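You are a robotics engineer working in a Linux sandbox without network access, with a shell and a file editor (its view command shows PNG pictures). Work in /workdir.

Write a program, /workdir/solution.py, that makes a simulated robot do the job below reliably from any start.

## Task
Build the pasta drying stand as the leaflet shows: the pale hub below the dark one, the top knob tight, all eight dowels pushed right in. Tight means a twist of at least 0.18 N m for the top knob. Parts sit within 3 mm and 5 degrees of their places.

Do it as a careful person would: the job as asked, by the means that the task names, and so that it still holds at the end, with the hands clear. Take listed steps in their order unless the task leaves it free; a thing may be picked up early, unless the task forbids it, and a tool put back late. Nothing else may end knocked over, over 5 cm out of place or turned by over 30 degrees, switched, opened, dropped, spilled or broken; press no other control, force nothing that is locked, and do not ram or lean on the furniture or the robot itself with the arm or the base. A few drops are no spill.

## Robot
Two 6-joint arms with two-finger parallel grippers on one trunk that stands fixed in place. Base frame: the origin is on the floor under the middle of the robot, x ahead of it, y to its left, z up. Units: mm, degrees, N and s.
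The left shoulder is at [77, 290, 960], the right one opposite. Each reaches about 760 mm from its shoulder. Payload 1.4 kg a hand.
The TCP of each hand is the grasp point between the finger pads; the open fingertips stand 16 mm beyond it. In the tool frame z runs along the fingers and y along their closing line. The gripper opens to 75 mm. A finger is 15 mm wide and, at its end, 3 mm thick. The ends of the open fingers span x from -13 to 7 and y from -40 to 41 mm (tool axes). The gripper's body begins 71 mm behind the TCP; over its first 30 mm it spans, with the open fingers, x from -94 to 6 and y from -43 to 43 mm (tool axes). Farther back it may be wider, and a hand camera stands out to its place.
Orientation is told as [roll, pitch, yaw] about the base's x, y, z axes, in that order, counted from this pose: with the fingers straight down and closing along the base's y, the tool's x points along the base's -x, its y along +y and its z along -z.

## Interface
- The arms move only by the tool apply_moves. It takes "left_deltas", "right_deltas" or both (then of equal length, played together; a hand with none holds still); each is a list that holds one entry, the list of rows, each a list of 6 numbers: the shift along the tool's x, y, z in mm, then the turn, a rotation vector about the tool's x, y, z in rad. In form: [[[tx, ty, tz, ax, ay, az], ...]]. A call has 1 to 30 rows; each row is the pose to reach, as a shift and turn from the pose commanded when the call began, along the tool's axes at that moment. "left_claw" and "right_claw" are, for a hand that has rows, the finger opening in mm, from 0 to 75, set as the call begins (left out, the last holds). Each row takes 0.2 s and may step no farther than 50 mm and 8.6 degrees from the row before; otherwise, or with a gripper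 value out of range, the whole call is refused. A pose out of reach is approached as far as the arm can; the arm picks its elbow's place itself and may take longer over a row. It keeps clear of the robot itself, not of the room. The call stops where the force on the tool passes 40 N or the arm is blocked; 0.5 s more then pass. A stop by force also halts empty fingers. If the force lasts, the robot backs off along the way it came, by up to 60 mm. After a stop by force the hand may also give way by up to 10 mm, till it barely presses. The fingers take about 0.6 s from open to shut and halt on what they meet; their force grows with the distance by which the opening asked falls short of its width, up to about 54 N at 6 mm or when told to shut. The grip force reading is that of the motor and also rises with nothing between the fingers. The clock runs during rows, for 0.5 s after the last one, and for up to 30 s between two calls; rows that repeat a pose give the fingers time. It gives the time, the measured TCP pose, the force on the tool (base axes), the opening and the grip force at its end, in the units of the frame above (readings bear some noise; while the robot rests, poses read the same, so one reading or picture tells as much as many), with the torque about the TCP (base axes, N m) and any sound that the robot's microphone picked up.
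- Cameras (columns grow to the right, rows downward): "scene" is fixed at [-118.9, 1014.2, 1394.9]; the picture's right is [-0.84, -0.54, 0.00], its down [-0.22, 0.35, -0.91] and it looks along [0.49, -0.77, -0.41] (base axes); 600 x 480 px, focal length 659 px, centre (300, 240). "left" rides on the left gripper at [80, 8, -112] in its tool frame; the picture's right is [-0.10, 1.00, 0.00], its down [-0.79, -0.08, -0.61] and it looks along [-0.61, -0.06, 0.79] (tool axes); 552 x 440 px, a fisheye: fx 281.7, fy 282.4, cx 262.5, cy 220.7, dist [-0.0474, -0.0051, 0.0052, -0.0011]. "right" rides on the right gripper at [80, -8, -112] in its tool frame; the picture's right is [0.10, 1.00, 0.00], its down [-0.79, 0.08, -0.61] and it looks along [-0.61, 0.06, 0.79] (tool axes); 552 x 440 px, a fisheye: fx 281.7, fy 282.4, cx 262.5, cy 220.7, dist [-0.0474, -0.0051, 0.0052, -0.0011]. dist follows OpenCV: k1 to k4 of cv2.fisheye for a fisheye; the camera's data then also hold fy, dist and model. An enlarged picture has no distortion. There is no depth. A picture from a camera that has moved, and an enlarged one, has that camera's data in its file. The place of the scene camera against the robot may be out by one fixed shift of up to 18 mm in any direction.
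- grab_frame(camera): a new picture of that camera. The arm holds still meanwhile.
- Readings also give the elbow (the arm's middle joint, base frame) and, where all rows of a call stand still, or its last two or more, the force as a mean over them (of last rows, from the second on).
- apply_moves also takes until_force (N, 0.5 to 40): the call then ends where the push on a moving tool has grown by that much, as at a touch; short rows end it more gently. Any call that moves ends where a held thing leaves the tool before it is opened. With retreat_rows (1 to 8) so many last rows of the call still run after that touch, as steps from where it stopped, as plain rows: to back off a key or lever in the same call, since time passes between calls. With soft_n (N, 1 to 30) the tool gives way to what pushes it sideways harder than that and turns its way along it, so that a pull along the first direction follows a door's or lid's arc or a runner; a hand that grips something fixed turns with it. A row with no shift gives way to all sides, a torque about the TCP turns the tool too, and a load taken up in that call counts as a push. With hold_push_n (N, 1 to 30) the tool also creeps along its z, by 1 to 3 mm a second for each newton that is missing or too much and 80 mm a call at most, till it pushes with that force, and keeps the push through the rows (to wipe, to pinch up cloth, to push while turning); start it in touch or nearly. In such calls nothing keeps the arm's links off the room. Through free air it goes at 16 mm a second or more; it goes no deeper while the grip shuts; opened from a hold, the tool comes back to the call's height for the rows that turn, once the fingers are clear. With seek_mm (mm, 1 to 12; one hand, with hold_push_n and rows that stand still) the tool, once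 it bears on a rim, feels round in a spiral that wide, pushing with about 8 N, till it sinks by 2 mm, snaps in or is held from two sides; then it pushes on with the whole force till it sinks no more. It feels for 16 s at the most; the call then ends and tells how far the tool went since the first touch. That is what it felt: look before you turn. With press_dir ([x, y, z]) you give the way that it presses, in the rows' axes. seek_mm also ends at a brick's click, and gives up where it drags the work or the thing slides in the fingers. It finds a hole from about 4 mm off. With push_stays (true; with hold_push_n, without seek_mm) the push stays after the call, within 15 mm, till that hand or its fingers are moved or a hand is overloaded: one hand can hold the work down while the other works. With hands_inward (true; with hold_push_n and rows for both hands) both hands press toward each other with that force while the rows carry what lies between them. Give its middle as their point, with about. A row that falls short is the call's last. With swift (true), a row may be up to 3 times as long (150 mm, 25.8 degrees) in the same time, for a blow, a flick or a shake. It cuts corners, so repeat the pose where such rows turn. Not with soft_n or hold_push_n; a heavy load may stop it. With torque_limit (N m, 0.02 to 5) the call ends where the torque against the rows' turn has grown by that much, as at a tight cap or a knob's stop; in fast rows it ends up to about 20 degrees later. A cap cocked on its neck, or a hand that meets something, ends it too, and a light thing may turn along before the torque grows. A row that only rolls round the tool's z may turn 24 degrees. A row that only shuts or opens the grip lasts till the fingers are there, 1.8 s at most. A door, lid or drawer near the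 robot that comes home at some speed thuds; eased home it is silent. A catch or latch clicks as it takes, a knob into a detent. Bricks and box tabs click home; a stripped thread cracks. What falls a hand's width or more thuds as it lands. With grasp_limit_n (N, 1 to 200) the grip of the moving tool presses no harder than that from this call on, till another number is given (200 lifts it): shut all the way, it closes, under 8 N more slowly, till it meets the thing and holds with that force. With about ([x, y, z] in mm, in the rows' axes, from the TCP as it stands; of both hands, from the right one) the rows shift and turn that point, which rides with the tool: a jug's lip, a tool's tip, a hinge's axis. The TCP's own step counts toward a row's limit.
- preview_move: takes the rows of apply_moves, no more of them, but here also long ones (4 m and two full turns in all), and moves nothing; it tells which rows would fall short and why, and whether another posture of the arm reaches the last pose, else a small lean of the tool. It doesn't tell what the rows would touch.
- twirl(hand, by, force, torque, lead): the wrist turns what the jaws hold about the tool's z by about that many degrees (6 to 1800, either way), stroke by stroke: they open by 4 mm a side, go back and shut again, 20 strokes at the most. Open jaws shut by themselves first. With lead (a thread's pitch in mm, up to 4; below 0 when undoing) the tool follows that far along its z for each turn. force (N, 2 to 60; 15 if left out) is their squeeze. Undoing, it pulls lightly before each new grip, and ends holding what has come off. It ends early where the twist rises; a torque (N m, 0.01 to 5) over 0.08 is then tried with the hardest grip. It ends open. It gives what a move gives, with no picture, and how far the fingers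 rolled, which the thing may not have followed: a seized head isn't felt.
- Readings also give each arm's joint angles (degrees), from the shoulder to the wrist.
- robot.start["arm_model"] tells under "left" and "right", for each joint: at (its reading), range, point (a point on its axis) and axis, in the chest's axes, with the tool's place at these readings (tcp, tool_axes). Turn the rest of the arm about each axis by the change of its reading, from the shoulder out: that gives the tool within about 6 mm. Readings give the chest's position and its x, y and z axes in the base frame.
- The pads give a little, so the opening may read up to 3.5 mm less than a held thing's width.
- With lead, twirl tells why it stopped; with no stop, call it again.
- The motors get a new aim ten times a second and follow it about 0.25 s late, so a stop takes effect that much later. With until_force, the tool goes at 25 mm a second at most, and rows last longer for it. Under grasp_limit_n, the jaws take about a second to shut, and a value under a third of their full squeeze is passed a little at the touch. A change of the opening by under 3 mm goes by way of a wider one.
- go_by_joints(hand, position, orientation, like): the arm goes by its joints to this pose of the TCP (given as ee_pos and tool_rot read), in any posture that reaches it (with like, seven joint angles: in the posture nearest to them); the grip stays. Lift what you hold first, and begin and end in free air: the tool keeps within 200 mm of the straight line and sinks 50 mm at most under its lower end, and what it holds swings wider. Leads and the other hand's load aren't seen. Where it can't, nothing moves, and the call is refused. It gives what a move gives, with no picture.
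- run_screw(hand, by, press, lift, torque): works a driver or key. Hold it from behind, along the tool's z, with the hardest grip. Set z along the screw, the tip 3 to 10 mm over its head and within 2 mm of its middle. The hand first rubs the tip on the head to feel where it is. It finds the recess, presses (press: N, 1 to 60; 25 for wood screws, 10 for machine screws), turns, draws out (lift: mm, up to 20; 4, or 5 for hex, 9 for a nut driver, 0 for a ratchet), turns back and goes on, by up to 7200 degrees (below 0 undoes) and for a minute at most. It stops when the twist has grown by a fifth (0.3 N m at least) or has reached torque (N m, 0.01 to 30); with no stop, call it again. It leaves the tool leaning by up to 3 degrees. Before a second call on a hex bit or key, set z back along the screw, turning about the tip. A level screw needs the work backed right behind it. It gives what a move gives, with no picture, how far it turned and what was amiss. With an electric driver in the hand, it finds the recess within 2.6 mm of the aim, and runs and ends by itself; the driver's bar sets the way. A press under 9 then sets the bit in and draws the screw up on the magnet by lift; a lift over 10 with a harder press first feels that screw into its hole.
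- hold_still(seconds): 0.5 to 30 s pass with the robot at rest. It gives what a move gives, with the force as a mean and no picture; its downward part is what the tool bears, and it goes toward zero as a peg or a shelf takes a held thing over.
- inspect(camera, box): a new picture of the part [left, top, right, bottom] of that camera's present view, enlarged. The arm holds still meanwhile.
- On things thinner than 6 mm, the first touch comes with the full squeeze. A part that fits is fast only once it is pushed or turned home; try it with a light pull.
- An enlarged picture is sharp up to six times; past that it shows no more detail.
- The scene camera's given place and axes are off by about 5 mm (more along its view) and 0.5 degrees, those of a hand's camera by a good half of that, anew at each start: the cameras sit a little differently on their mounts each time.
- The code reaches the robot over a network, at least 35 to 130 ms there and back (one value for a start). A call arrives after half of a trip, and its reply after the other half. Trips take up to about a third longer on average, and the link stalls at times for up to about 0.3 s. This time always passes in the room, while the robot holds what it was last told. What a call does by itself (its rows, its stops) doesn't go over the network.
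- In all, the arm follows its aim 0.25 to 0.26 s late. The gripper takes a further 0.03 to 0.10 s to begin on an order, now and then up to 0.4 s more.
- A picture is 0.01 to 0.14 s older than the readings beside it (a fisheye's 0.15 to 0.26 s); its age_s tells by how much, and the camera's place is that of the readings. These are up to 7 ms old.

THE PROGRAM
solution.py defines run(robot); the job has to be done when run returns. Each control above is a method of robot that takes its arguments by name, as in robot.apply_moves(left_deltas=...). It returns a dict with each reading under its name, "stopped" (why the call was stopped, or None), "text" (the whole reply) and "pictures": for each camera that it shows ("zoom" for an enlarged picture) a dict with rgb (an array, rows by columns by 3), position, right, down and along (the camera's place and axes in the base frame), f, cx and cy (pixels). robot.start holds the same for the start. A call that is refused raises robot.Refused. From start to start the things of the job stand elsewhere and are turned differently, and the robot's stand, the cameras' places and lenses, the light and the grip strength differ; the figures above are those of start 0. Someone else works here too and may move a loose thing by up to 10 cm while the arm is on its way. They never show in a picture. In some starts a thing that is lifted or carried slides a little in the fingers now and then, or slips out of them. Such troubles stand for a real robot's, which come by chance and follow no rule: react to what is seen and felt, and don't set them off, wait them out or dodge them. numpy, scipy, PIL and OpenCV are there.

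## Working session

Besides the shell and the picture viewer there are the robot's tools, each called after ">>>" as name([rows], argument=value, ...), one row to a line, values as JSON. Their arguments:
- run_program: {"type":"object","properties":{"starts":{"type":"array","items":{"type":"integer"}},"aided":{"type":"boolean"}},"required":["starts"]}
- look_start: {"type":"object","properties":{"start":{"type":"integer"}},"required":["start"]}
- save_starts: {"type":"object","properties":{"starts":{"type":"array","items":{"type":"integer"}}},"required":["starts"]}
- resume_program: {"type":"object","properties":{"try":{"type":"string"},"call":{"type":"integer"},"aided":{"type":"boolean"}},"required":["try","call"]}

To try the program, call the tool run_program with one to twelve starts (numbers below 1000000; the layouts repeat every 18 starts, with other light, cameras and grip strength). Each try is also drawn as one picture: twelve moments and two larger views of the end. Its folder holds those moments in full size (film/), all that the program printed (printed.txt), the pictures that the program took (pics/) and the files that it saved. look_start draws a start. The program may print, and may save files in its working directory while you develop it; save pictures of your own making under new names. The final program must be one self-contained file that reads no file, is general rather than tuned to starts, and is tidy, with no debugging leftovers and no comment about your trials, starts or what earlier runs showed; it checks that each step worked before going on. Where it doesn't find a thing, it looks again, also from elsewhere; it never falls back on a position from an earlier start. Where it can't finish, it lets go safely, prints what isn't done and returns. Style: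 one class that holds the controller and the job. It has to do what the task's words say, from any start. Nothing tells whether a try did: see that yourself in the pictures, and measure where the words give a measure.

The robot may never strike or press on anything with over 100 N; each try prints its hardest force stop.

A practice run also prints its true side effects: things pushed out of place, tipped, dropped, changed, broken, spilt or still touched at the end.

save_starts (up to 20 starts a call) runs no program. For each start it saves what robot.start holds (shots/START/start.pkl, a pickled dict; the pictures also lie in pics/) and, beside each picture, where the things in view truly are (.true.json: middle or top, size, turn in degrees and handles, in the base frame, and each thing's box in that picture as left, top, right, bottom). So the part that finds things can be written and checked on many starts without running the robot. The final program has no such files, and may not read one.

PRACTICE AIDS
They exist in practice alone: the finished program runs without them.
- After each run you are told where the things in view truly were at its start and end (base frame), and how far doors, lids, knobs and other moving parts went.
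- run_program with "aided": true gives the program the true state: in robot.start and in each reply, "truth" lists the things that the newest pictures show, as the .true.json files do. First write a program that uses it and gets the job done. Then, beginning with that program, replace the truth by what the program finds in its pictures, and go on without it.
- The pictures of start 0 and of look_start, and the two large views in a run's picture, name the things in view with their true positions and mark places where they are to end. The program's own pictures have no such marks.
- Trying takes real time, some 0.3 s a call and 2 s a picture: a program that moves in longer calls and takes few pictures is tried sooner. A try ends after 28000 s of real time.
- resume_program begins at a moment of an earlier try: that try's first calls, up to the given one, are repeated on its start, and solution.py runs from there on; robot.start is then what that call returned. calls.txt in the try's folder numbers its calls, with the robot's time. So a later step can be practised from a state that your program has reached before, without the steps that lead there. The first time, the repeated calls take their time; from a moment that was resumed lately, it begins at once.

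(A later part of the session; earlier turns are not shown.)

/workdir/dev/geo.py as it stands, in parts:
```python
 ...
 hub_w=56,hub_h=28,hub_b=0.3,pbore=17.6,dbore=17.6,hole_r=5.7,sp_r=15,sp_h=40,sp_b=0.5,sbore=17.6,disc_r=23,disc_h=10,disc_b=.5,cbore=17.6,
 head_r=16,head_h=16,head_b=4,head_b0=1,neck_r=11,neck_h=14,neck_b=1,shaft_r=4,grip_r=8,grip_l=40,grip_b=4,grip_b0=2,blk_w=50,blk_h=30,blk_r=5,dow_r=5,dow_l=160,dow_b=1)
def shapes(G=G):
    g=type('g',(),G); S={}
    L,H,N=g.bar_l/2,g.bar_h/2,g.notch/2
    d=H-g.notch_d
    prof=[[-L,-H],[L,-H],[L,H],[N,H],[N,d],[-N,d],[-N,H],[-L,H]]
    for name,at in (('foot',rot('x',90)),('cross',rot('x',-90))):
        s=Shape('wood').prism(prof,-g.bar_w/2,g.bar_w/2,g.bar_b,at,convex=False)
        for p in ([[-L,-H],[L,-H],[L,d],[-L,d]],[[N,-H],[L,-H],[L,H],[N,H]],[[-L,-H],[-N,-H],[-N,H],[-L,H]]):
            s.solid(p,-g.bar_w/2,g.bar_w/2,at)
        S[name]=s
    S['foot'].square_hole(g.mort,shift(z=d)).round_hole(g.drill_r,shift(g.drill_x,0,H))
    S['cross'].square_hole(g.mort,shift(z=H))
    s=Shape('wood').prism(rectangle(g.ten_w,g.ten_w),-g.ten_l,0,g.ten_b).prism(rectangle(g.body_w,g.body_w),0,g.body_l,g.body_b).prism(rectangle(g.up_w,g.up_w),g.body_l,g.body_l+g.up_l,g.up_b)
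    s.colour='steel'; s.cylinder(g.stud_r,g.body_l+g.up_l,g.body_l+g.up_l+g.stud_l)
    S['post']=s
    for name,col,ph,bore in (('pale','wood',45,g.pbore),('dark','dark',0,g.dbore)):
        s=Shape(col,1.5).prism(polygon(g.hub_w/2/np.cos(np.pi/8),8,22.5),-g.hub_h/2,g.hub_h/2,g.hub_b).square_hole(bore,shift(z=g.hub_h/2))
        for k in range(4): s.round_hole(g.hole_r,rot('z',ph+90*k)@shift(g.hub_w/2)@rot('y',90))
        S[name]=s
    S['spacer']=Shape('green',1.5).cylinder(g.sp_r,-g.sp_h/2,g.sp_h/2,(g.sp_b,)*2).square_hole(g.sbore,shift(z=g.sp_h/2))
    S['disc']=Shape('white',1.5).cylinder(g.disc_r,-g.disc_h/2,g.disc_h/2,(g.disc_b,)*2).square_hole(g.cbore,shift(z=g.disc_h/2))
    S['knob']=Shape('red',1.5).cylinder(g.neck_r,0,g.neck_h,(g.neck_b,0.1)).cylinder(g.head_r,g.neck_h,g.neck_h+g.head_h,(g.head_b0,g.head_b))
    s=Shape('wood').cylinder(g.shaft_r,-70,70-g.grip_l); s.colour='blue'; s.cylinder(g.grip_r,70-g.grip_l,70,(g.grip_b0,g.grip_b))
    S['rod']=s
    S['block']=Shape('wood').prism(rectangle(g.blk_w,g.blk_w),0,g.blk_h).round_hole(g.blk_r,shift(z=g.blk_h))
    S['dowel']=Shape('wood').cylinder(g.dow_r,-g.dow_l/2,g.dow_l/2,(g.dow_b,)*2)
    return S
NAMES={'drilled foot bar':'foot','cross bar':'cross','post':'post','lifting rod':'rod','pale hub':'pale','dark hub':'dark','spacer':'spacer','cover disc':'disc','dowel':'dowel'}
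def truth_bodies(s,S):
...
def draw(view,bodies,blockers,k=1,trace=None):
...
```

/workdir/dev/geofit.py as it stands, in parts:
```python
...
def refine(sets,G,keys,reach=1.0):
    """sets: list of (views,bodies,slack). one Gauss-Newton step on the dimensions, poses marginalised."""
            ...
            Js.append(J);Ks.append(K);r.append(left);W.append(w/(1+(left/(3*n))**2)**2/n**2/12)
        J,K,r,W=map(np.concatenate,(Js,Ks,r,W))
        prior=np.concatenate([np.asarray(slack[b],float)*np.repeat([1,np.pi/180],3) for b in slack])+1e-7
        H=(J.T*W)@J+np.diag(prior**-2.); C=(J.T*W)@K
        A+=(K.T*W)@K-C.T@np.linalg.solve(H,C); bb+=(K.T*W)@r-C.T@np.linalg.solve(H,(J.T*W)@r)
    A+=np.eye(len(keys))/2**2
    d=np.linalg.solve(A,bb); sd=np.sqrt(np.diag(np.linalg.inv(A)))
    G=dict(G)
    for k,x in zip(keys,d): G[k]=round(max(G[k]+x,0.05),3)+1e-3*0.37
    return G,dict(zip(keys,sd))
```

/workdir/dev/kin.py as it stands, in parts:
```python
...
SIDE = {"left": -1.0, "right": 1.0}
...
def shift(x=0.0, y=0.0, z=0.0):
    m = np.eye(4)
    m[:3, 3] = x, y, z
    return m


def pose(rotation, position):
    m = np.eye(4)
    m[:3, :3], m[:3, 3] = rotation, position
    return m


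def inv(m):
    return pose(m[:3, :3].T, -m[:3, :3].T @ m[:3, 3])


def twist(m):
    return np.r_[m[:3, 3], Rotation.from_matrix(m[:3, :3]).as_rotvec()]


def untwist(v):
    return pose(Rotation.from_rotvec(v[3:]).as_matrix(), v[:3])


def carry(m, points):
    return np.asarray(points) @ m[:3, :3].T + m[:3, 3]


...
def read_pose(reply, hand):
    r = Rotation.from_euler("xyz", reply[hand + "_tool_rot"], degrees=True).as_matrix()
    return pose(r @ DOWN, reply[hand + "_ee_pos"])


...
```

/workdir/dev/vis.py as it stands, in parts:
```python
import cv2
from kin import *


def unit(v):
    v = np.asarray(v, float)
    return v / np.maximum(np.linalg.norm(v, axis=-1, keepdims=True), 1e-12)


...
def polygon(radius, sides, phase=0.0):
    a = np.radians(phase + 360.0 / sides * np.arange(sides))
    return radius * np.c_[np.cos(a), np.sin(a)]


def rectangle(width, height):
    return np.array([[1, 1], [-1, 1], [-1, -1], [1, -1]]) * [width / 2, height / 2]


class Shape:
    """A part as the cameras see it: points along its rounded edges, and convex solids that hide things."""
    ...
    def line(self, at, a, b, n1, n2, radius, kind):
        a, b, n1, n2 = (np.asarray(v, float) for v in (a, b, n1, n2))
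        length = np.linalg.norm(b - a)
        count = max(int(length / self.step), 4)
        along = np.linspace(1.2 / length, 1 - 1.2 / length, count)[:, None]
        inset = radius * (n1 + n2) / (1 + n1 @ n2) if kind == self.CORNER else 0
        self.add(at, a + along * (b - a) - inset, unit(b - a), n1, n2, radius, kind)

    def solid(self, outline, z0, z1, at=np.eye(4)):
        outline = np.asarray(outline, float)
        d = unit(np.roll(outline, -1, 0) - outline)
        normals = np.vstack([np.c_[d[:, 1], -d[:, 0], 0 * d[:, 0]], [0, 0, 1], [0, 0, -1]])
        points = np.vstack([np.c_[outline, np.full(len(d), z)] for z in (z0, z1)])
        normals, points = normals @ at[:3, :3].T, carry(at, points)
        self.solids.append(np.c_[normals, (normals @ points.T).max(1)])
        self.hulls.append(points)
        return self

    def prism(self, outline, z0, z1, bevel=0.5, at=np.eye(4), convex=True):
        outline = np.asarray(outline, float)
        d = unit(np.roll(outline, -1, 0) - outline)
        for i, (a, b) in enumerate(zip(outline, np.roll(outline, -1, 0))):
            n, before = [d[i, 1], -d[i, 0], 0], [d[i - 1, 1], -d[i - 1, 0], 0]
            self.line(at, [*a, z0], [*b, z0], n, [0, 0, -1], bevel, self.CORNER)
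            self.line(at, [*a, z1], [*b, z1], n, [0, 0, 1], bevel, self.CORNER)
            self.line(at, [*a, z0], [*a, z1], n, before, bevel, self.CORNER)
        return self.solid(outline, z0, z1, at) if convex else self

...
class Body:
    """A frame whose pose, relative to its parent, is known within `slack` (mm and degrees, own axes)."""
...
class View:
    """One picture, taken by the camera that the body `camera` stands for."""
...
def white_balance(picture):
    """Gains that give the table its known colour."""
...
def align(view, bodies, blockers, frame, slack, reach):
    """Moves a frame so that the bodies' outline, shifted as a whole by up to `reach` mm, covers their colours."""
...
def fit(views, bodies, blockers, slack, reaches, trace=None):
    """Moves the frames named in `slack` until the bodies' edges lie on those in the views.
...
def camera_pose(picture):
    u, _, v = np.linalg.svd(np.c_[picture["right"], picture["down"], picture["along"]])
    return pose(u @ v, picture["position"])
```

View /workdir/v/a.png

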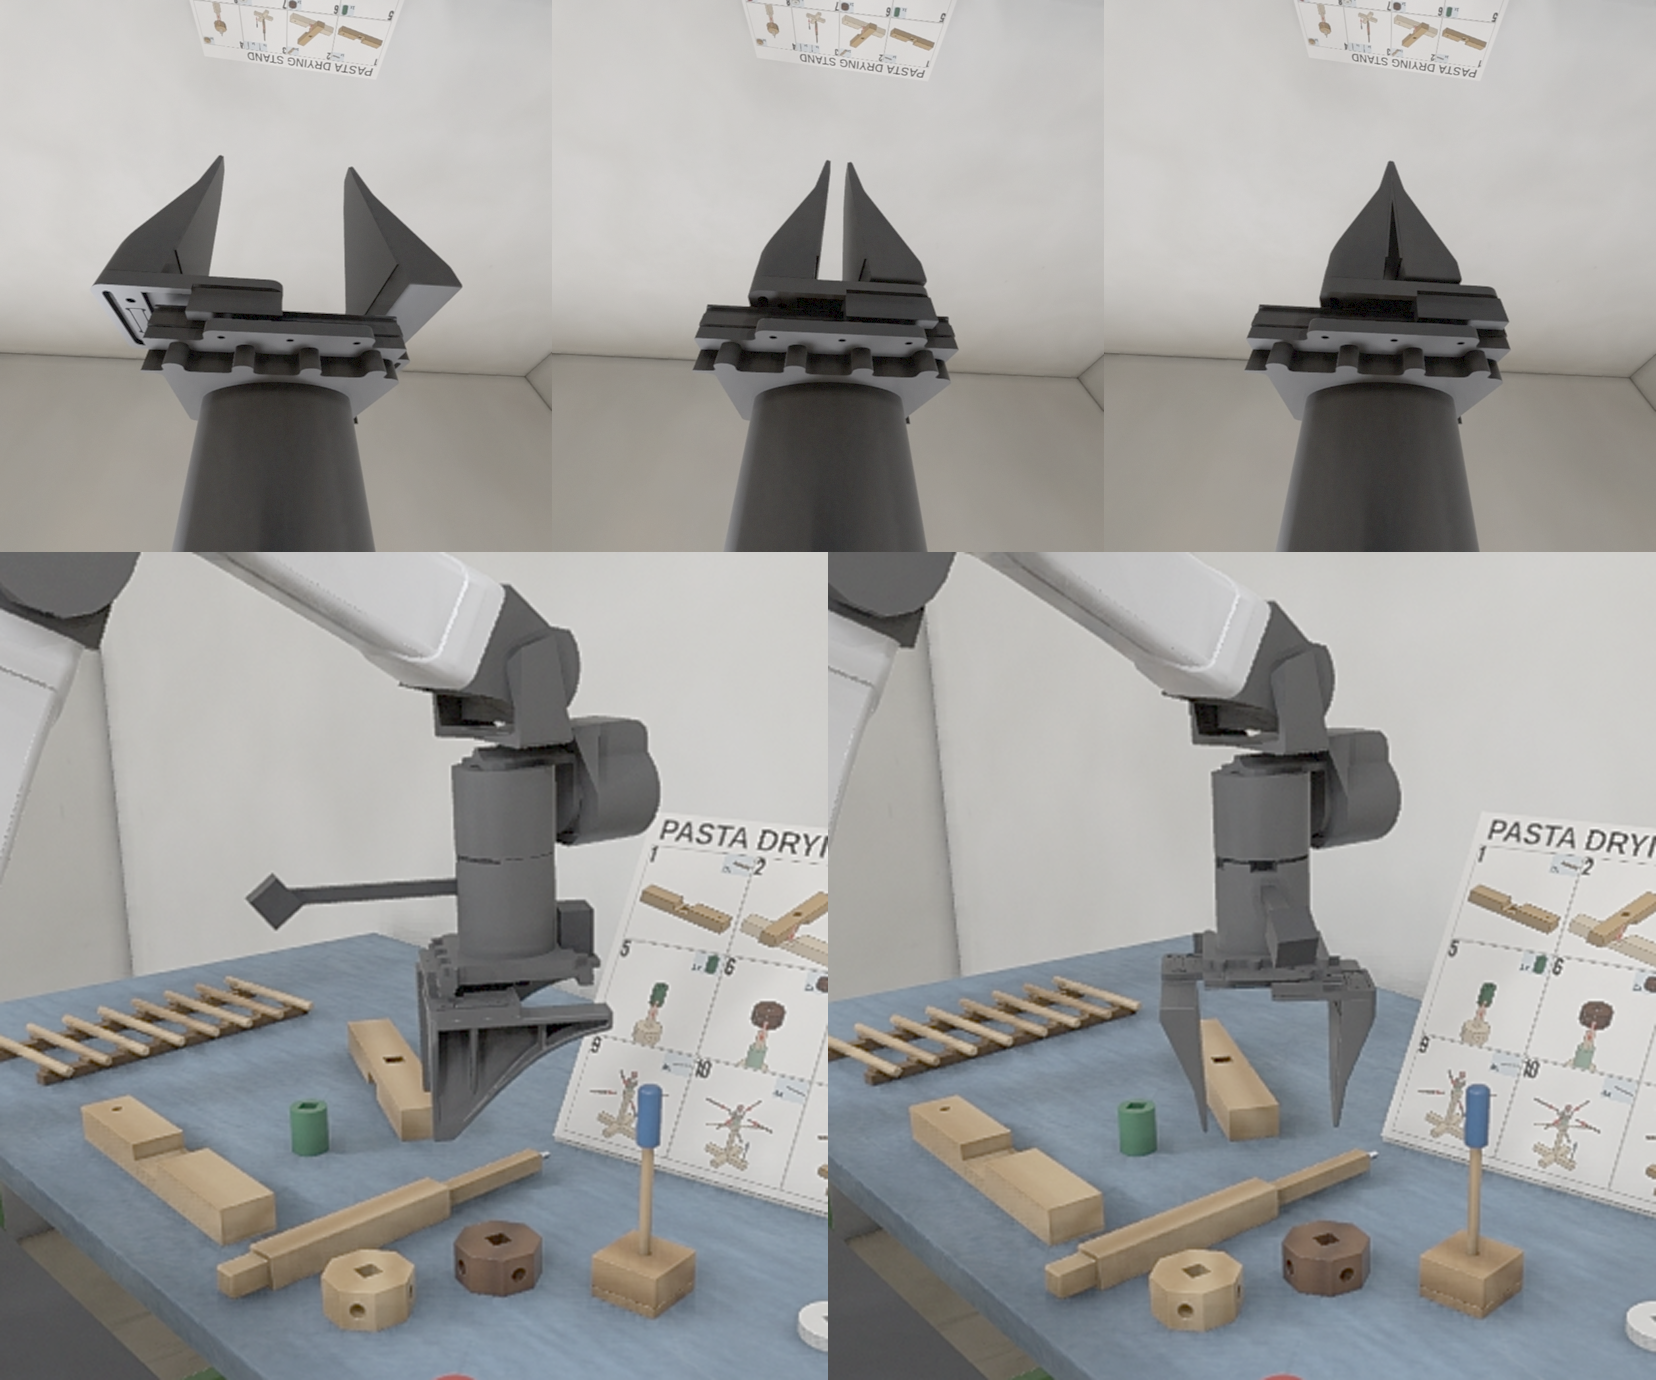

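```bash
cd /workdir; python3 - <<'E'
s=open('dev/vis.py').read()
old=s[s.index('    def solid(self'):s.index('    def prism(self')]
new='''    def hull(self, points, inset=0.0):
        """Adds the convex solid round some points."""
        planes = np.unique(ConvexHull(points).equations.round(4), axis=0)
        self.solids.append(np.c_[planes[:, :3], -planes[:, 3] - inset])
        self.hulls.append(np.asarray(points, float))
        return self

    def solid(self, outline, z0, z1, at=np.eye(4), inset=0.0):
        return self.hull(carry(at, np.vstack([np.c_[outline, np.full(len(outline), z)] for z in (z0, z1)])), inset)

'''
s=s.replace(old,new).replace("return self.solid(outline, z0, z1, at) if convex else self","return self.solid(outline, z0, z1, at, 0.3 * bevel) if convex else self")
s=s.replace("import cv2\n","import cv2\nfrom scipy.spatial import ConvexHull\n")
open('dev/vis.py','w').write(s)
s=open('dev/geo.py').read()
s=s.replace("dow_b=1)","dow_b=1,\n f0z=16,f0f=6,f0b=0,f0i=0,f0o=2.5,f1f=6.5,f1b=-10,f1i=0,f1o=4.5,f2f=6.5,f2b=-42,f2i=2,f2o=20)")
s=s.replace("    return S\n","""    for name,sg in (('fp',1),('fn',-1)):
        lv=[(g.f0z,g.f0f,g.f0b,g.f0i,g.f0o),(3,g.f1f,g.f1b,g.f1i,g.f1o),(-40,g.f2f,g.f2b,g.f2i,g.f2o),(-55,6,-94,3,25),(-66,6,-94,3,25)]
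        R=[np.array([[f,sg*i,z],[f,sg*o,z],[b,sg*o,z],[b,sg*i,z]],float) for z,f,b,i,o in lv]
        s=Shape('hand',1.5)
        for k,(A,Bq) in enumerate(zip(R,R[1:])):
            s.hull(np.vstack([A,Bq]))
            if k>1: continue
            n=[unit(np.cross(Bq[j]-A[j],A[(j+1)%4]-A[j]))*sg for j in range(4)]
            for j in range(4):
                s.line(np.eye(4),A[j],Bq[j],n[j],n[j-1],0.3,0)
                if k==0 and j in (0,): s.line(np.eye(4),A[j]+[0,-sg*.7,0],A[(j+1)%4]+[0,sg*.7,0],n[j],[0,0,1],0.3,0)
        S[name]=s
    S['palm']=Shape('hand').solid(rectangle(95,94),-85,-63,shift(-42)).solid(polygon(29,10),-195,-80,shift(-44))
    return S
""")
s+='''
MOUNT={h:pose(np.c_[[-0.1*sg,1,0],[-0.79,-0.08*sg,-0.61],[-0.61,-0.06*sg,0.79]],[80,8*sg,-112]) for h,sg in (('left',1),('right',-1))}
def hand_bodies(S,tool,w):
    return [Body('fp',S['fp'],shift(y=w/2),tool),Body('fn',S['fn'],shift(y=-w/2),tool),Body('palm',S['palm'],np.eye(4),tool)]
'''
open('dev/geo.py','w').write(s)
E
cat > dev/t4.py <<'E'
import sys,glob,time,pickle
sys.path.insert(0,'/workdir/dev')
from geofit import *
np.set_printoptions(precision=2,suppress=True,linewidth=200)
G={k:v+0.0137 for k,v in G.items()}
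S=shapes(G); sets=[]; M={'left':[],'right':[]}
for s in range(18):
    d=pickle.load(open(f'/workdir/shots/{s}/start.pkl','rb'))
    for h in SIDE: M[h].append(inv(read_pose(d,h))@camera_pose(d['pictures'][h]))
for h in M:
    m=M[h][0]; MOUNT[h]=m@untwist(np.mean([twist(inv(m)@x) for x in M[h]],0)); print(h,MOUNT[h][:3].round(4).tolist(),np.std([twist(inv(m)@x) for x in M[h]],0)*[1,1,1,57,57,57])
for s in range(18):
    d=pickle.load(open(f'/workdir/shots/{s}/start.pkl','rb'))
    for h in SIDE:
        tool=Body('tool'); cam=Body('cam',None,MOUNT[h],tool); B=hand_bodies(S,tool,75)
        v=View(d['pictures'][h],cam,white_balance(d['pictures'][h]))
        align(v,B[:2],B,cam,[3,3,3,.3,.3,.3],8)
        sl={cam:[3,3,3,.1,.1,.1]}
        fit([v],B[:2],B,sl,[4,3,2]); sets.append(([v],B,sl))
L=pickle.load(open('/workdir/runs/007_start8/log.pkl','rb'))
tool=Body('tool'); cam=Body('cam',None,MOUNT['right'],tool); wb=white_balance(L[0]['pic'])
for l in L:
    if 'finger' in l['tag']:
        B=hand_bodies(S,tool,int(l['tag'][6:])); v=View(l['zooms'][0],cam,wb); sl={cam:[3,3,3,.1,.1,.1]}
        align(v,B[:2],B,cam,[3,3,3,.3,.3,.3],8); fit([v],B[:2],B,sl,[4,3,2]); sets.append(([v],B,sl))
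keys=[k for k in G if k[0]=='f' and k not in('f0z','f1f','f0i','f1i')]
for reach in (4,3,3,2,2,2,1.5,1.5,1):
    G,sd=refine(sets,G,keys,reach)
print(', '.join(f'{k}={G[k]:.2f}({sd[k]:.2f})' for k in keys))
D=np.array([x[0][0].camera.local[:3,3]-MOUNT[list(SIDE)[i%2]][:3,3] for i,x in enumerate(sets[:36])]); print(D[::2].mean(0),D[1::2].mean(0),D.std(0))
ims=[]
for i in (0,7,36,38):
    V,B,sl=sets[i]; tr=[]; print(fit(V,B[:2],B,sl,[1],tr)[0].values()); ims.append(draw(V[0],B,B,3,tr)[400:1000,250:1350])
cv2.imwrite('/workdir/v/a.png',np.vstack([np.hstack(ims[:2]),np.hstack(ims[2:])]))
E
time python3 dev/t4.py
```

```text
left [[-0.0973, -0.7872, -0.6089, 80.0411], [0.9953, -0.0768, -0.0597, 7.8771], [0.0002, -0.6119, 0.791, -112.9019]] [0.45 0.45 0.3  0.05 0.06 0.04]
right [[0.0973, -0.7872, -0.6089, 80.0232], [0.9953, 0.0771, 0.0595, -7.9534], [0.0001, -0.6118, 0.791, -110.6741]] [0.75 0.62 0.51 0.05 0.04 0.07]
f0f=6.29(0.21), f0b=2.72(0.21), f0o=3.36(0.17), f1b=6.43(0.13), f1o=4.71(0.12), f2f=6.65(0.31), f2b=6.43(0.32), f2i=2.58(0.19), f2o=16.88(0.32)
[ 1.11 -0.14  0.35] [ 0.32 -0.65 -0.75] [2.31 1.67 2.52]
dict_values([(np.float64(0.7307692307692307), 57), (np.float64(0.7948717948717948), 62)])
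dict_values([(np.float64(0.782051282051282), 61), (np.float64(0.6282051282051282), 49)])
dict_values([(np.float64(0.7435897435897436), 58), (np.float64(0.7307692307692307), 57)])
dict_values([(np.float64(0.7435897435897436), 58), (np.float64(0.8051948051948052), 62)])
real	0m6.590s
user	0m6.328s
sys	0m0.402s
```

View /workdir/v/a.png

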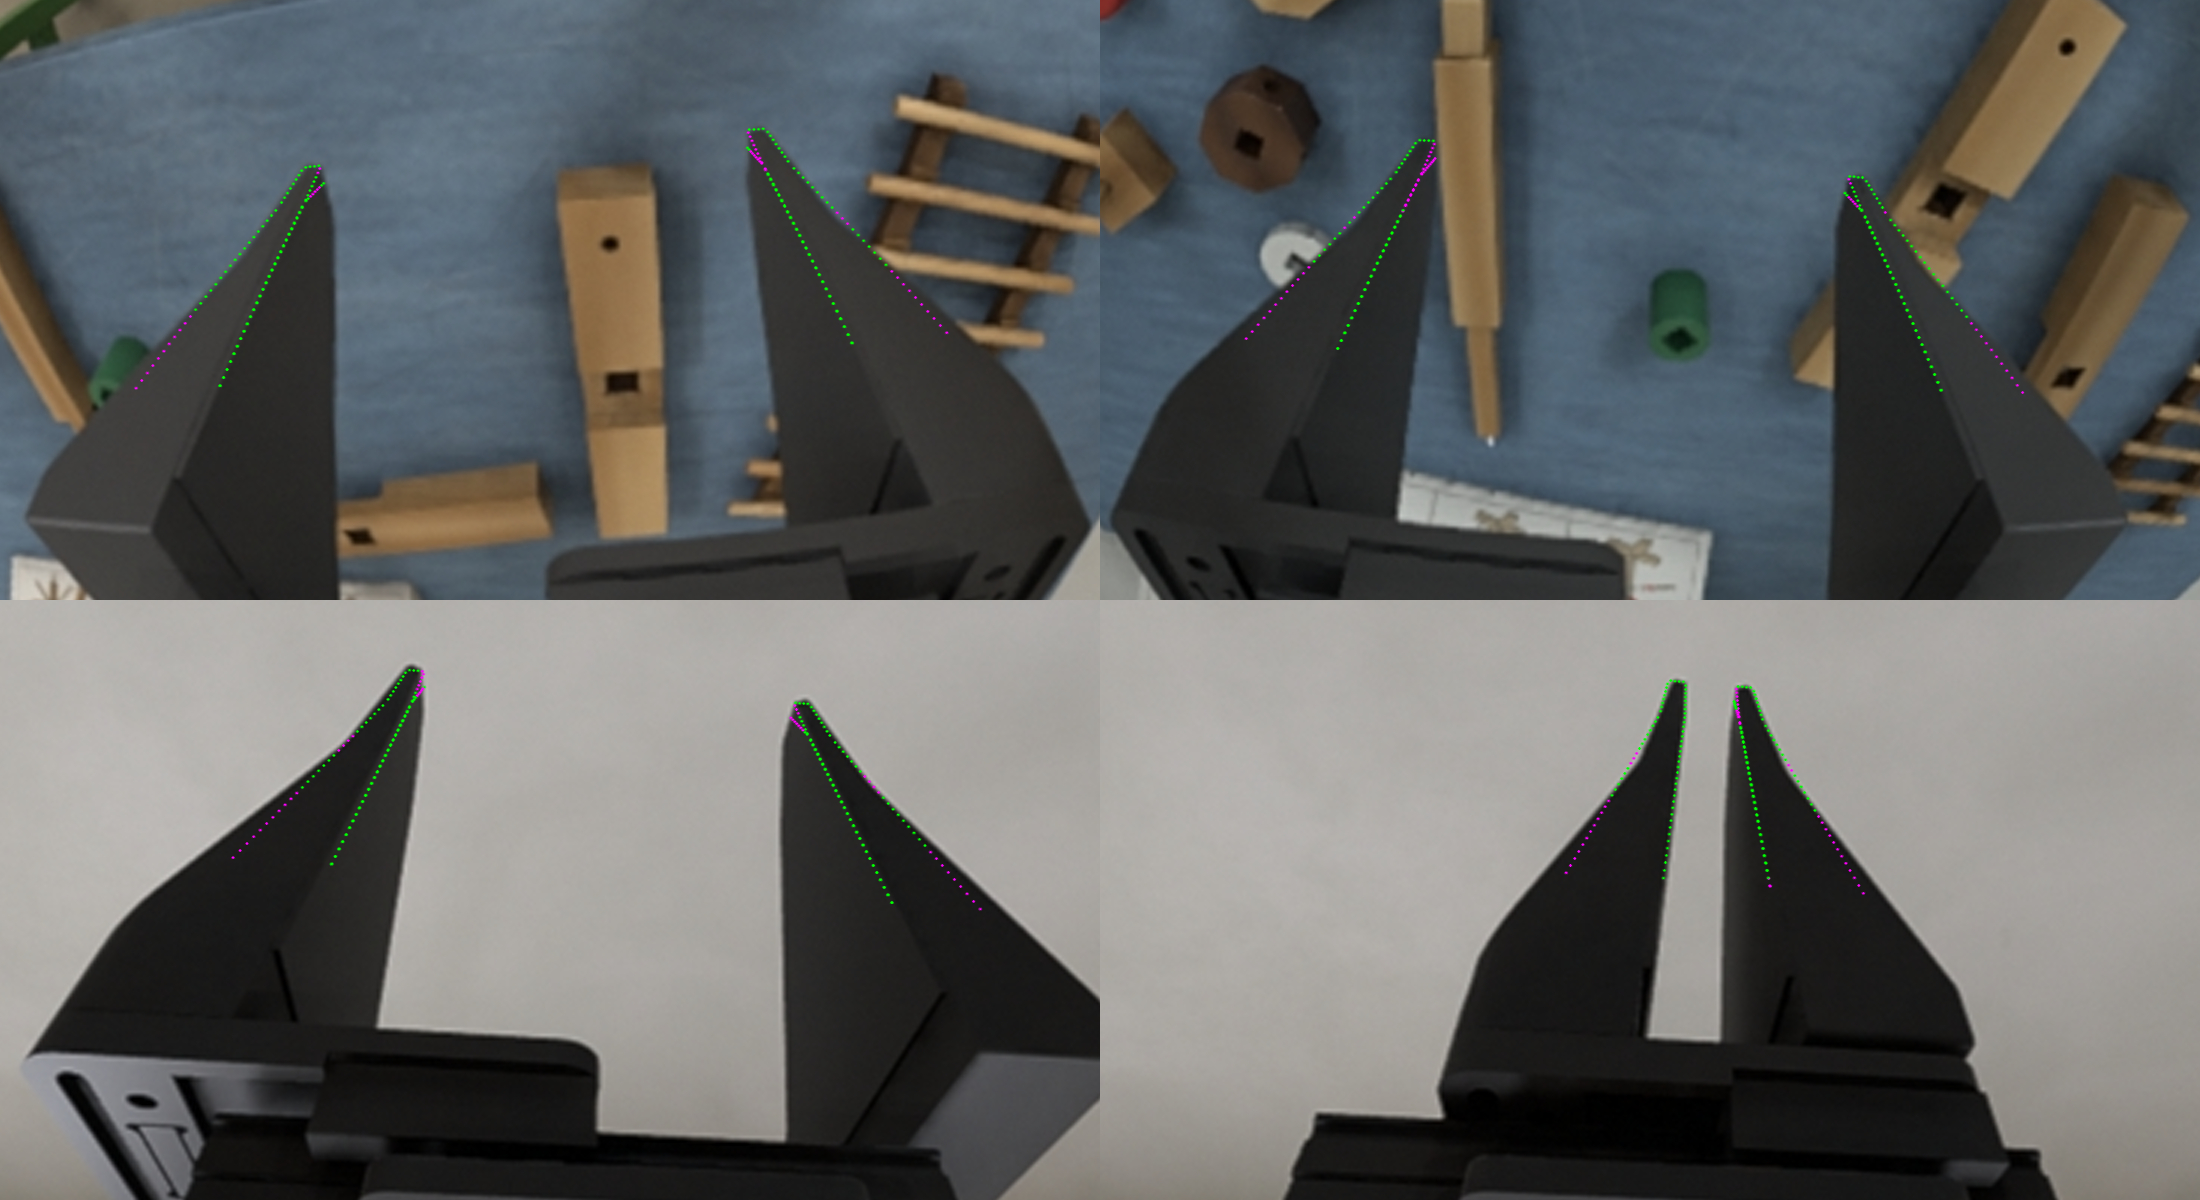

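```bash
cd /workdir; python3 - <<'E'
s=open('dev/geo.py').read()
s=s.replace("f0z=16,f0f=6,f0b=0,f0i=0,f0o=2.5,f1f=6.5,f1b=-10,f1i=0,f1o=4.5,f2f=6.5,f2b=-42,f2i=2,f2o=20","f0z=16,f0f=6.3,f0b=-2,f0i=0,f0o=3,f1z=-12,f1f=6.5,f1b=-22,f1i=1,f1o=8,f2f=6.5,f2b=-48,f2i=2.5,f2o=19")
s=s.replace("(3,g.f1f","(g.f1z,g.f1f")
s=s.replace("""                s.line(np.eye(4),A[j],Bq[j],n[j],n[j-1],0.3,0)""","""                if j in (0,1,3): s.line(np.eye(4),A[j],Bq[j],n[j],n[j-1],0.3,0)""")
s=s.replace("MOUNT={h:pose(np.c_[[-0.1*sg,1,0],[-0.79,-0.08*sg,-0.61],[-0.61,-0.06*sg,0.79]],[80,8*sg,-112]) for h,sg in (('left',1),('right',-1))}","MOUNT={h:shift(80,8*sg,z)@pose(Rotation.from_matrix([[-0.0973*sg,-0.7872,-0.6089],[0.9953,-0.077*sg,-0.0596*sg],[0,-0.6118,0.791]]).as_matrix(),[0,0,0]) for h,sg,z in (('left',1,-112.9),('right',-1,-110.7))}")
open('dev/geo.py','w').write(s)
s=open('dev/t4.py').read()
s=s.replace("('f0z','f1f','f0i','f1i')","('f0z','f1f','f0i','f0f','f2f')").replace("for reach in (4,3,3,2,2,2,1.5,1.5,1)","for reach in (2,2,2,1.5,1.5,1,1,1)").replace("[4,3,2]","[3,2,1.5]")
s=s.replace("np.vstack([np.hstack(ims[:2]),np.hstack(ims[2:])])","np.hstack([ims[1][:450],ims[3][:450]])")
open('dev/t4.py','w').write(s)
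E
python3 dev/t4.py | tail -6
```

```text
f0b=0.19(0.21), f0o=3.35(0.20), f1z=0.05(0.57), f1b=7.83(0.31), f1i=0.53(0.12), f1o=6.15(0.71), f2b=6.04(1.99), f2i=3.03(0.10), f2o=18.93(0.42)
[ 1.43 -0.06  0.56] [ 0.65 -0.73 -0.56] [2.34 1.7  2.49]
dict_values([(np.float64(0.8409090909090909), 37), (np.float64(0.8409090909090909), 37)])
dict_values([(np.float64(0.9090909090909091), 40), (np.float64(0.6590909090909091), 29)])
dict_values([(np.float64(0.6363636363636364), 28), (np.float64(0.046511627906976744), 2)])
dict_values([(np.float64(0.8409090909090909), 37), (np.float64(0.3617021276595745), 17)])
```

View /workdir/v/a.png

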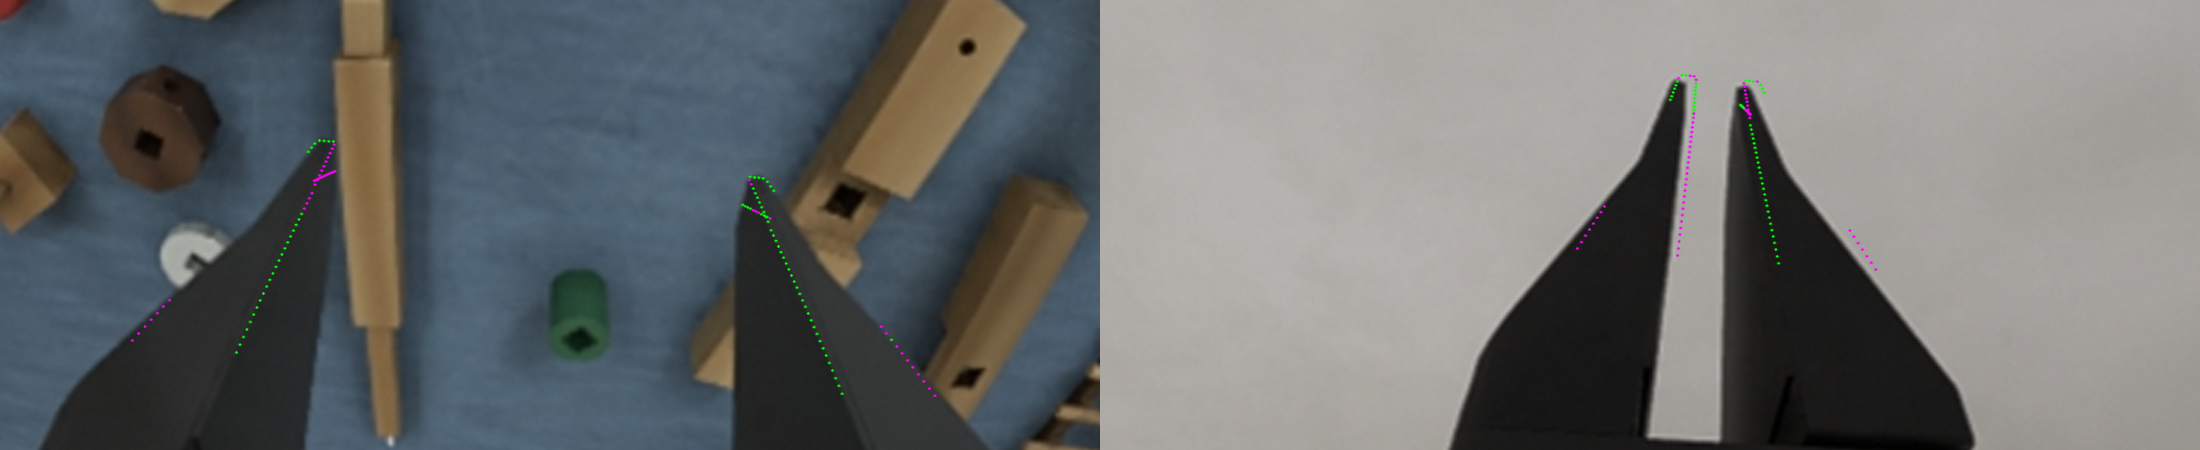

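```bash
cd /workdir; sed -i "s/G\[k\]=round(max(G\[k\]+x,0.05),3)+1e-3\*0.37/G[k]=round(G[k]+x if k[0]=='f' else max(G[k]+x,0.05),3)+1e-3*0.37/" dev/geofit.py; python3 dev/t4.py | tail -6
```

```text
f0b=-2.95(0.39), f0o=3.45(0.11), f1z=-11.23(0.42), f1b=-29.22(0.48), f1i=1.17(0.10), f1o=8.16(0.15), f2b=-53.96(0.55), f2i=3.05(0.10), f2o=20.10(0.13)
[ 1.88 -0.02 -0.9 ] [ 1.08 -0.81 -1.99] [2.32 1.73 2.45]
dict_values([(np.float64(0.9512195121951219), 78), (np.float64(1.0), 82)])
dict_values([(np.float64(0.975609756097561), 80), (np.float64(0.9390243902439024), 77)])
dict_values([(np.float64(0.5060240963855421), 42), (np.float64(0.5060240963855421), 42)])
dict_values([(np.float64(0.9294117647058824), 79), (np.float64(0.9358974358974359), 73)])
```

View /workdir/v/a.png

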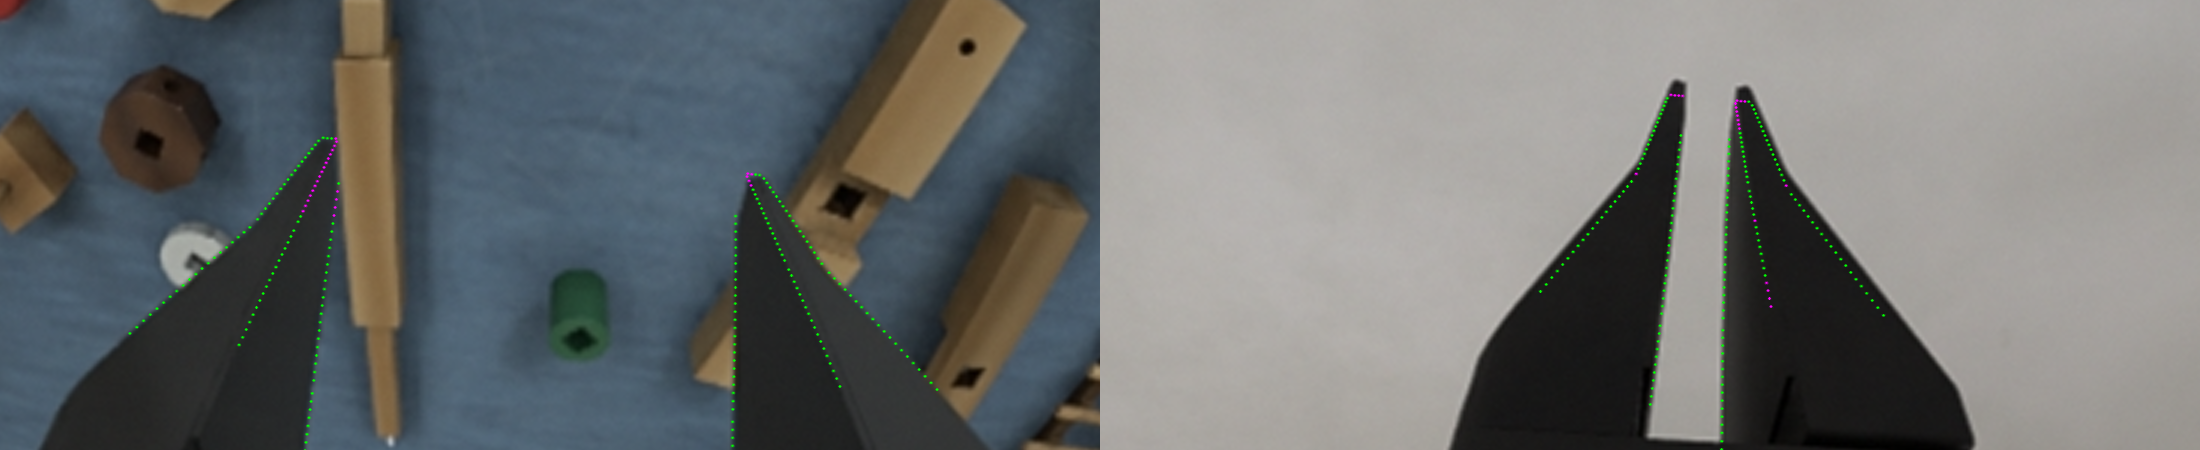

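```bash
cd /workdir; python3 - <<'E'
s=open('dev/geo.py').read()
s+='''
G.update(f0b=-2.95,f0o=3.45,f1z=-11.23,f1b=-29.2,f1i=1.17,f1o=8.16,f2b=-54,f2i=3.05,f2o=20.1)
G.update(bar_b=0.55,notch=44.7,mort=18.6,drill_r=4.3,ten_w=18,ten_l=28.5,ten_b=0.9,body_b=1.4,up_w=14,up_b=0.8,hub_b=0.5,pbore=14.5,dbore=14.5,sbore=14.6,cbore=14.6,hole_r=5.33,sp_r=15.8,head_r=16.9,head_h=14.5,head_b=5,neck_r=11.8,neck_h=16.9,blk_r=4.75,dow_b=1.4)
'''
open('dev/geo.py','w').write(s)
E
cat > dev/t5.py <<'E'
import sys,glob,time,pickle
sys.path.insert(0,'/workdir/dev')
from geofit import *
np.set_printoptions(precision=2,suppress=True,linewidth=200)
G={k:v+0.0137 for k,v in G.items()}
S=shapes(G); B=truth_bodies(8,S); B.append(Body('knob',S['knob'],shift(336.2,-391.9,740)))
L=pickle.load(open('/workdir/runs/007_start8/log.pkl','rb')); wb=white_balance(L[0]['pic'])
sets=[]
N={'tenon':'post','stud':'post','drill':'foot'}
for l in L[:13]:
    B=truth_bodies(8,S); B.append(Body('knob',S['knob'],shift(336.2,-391.9,740)))
    T=read_pose(l['r'],'right'); tool=Body('tool',None,T); cam=Body('cam',None,inv(T)@camera_pose(l['pic']),tool); H=hand_bodies(S,tool,75)
    v=View(l['pic'],cam,wb); z=View(l['zooms'][0],cam,wb)
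    main=[b for b in B if b.name==N.get(l['tag'],l['tag'])]
    sc=align(v,main,B+H,tool,[10,10,10,.5,.5,.5],30)
    q,_=fit([v],B,B+H,{tool:[10,10,10,4,4,4]},[12,10,8,6,5,4,3,2,1.5])
    print(l['tag'],round(sc,2),twist(inv(T)@tool.local)*[1,1,1,57.3,57.3,57.3],[round(float(x[0]),2) for x in q.values() if x[1]>20])
    sl={tool:[2,2,1,.2,.2,.2]}
    for b in B: sl[b]=[.5,.5,.03,.02,.02,.5] if b.name!='post' else [.5,.03,1,.02,.5,.02]
    fit([v,z],B,B+H,sl,[2,1]); sets.append(([z],B,sl))
keys=[k for k in G if k[0]!='f' and k not in('bar_l','bar_w','bar_h','hub_w','hub_h','dow_l','disc_h','sp_h','body_w') and k[:3] not in('dow','blk','gri','sha','dis','cbo')]
for reach in (1.5,1.5,1,1,.7,.7,.5):
    G,sd=refine(sets,G,keys,reach)
print(', '.join(f'{k}={G[k]:.2f}({sd[k]:.2f})' for k in keys))
ims=[]
for i in (1,3,4,6,8,9,11,12):
    V,B,sl=sets[i]; tr=[]; fit(V,B,B,sl,[.5],tr); ims.append(draw(V[0],B,B,1,tr)[80:500,60:500])
cv2.imwrite('/workdir/v/a.png',np.vstack([np.hstack(ims[:4]),np.hstack(ims[4:])]))
E
time python3 dev/t5.py
```

```text
pale 0.81 [ 0.55 -1.61  0.56  0.17 -0.6  -1.65] [0.95, 0.92, 0.67, 1.0, 1.0, 0.83, 0.66, 0.7, 0.66, 0.97, 0.96, 0.98]
pale 0.71 [ 0.18 -2.06 -0.47  0.66 -0.46 -1.63] [0.83, 0.96, 0.8, 0.88, 0.88, 0.99, 0.89, 0.85, 0.88, 0.79, 0.78]
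dark 0.78 [ 1.2  -1.1   1.26  0.13 -0.69 -1.63] [0.96, 0.92, 0.9, 0.87, 0.8, 0.55, 0.82, 0.99, 0.8]
dark 0.48 [ 0.28 -0.5  -0.05  0.75 -0.57 -1.71] [0.94, 0.87, 0.79, 0.83, 0.9, 0.85, 0.88, 0.85, 0.87, 0.94, 0.78, 0.88, 0.67]
spacer 0.75 [-2.27 -0.74  2.02 -0.12  0.83 -0.11] [0.55, 0.49, 0.56, 0.29, 0.24, 0.23, 0.6]
knob 1.0 [ 0.7  -3.11  0.66  0.05 -0.84 -1.44] [0.96, 0.97, 0.89, 0.95, 0.96, 0.9, 0.91, 0.55, 0.8, 0.66, 1.0]
knob 0.89 [ 0.38 -1.72 -0.33 -0.61 -0.34 -1.76] [0.93, 0.84, 0.99, 0.84, 0.9, 0.93]
tenon 0.55 [ 0.59 -1.32  0.72  0.24 -0.63 -1.56] [0.91, 0.95, 0.63, 0.89, 1.0, 0.97, 0.77, 0.88, 0.75, 0.77, 0.78, 0.79, 0.8, 0.82, 0.85, 0.98]
tenon 0.6 [ 0.53 -2.62 -0.56  0.67 -0.46 -1.56] [0.79, 0.96, 0.83, 1.0, 0.9, 0.97, 0.92, 0.6, 0.9, 0.89]
stud 0.61 [ 3.01  1.01  3.84 -0.02 -1.32 -0.67] [0.91, 0.44, 0.22, 0.16, 0.32, 0.24, 0.39, 0.47, 0.91]
foot 0.69 [ 0.78 -1.45  3.09  0.28 -0.43 -1.56] [0.69, 0.99, 0.92, 0.64, 0.78, 0.73, 0.77, 0.77, 0.79, 0.93, 0.66, 0.76, 0.74, 0.74, 0.94]
foot 0.63 [ 0.55 -2.73  2.9   0.49 -0.28 -1.45] [0.86, 0.94, 0.82, 0.82, 0.62, 0.65, 0.6, 0.57, 0.37, 1.0]
drill 0.63 [ 1.3  -2.22  0.35 -0.65 -0.86 -1.44] [0.67, 0.8, 0.14, 0.32, 0.42, 0.51, 0.36, 0.88]
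bar_b=0.49(0.21), notch=44.70(0.25), notch_d=15.20(0.15), mort=18.69(0.15), drill_x=99.75(0.98), drill_r=3.81(0.77), ten_w=18.17(0.20), ten_l=28.54(0.28), ten_b=0.82(0.47), body_l=159.79(0.98), body_b=1.74(0.21), up_w=12.76(0.74), up_l=104.21(1.40), up_b=0.05(1.58), stud_r=1.93(0.39), stud_l=15.04(0.74), hub_b=0.31(0.15), pbore=14.50(0.13), dbore=14.51(0.14), hole_r=5.32(0.08), sp_r=15.75(0.12), sp_b=0.05(0.34), sbore=14.46(0.22), head_r=16.82(0.14), head_h=14.08(1.27), head_b=4.90(1.59), head_b0=0.05(1.44), neck_r=12.07(0.33), neck_h=17.05(1.30), neck_b=1.02(1.65)
real	0m15.787s
user	0m21.273s
sys	0m0.079s
```

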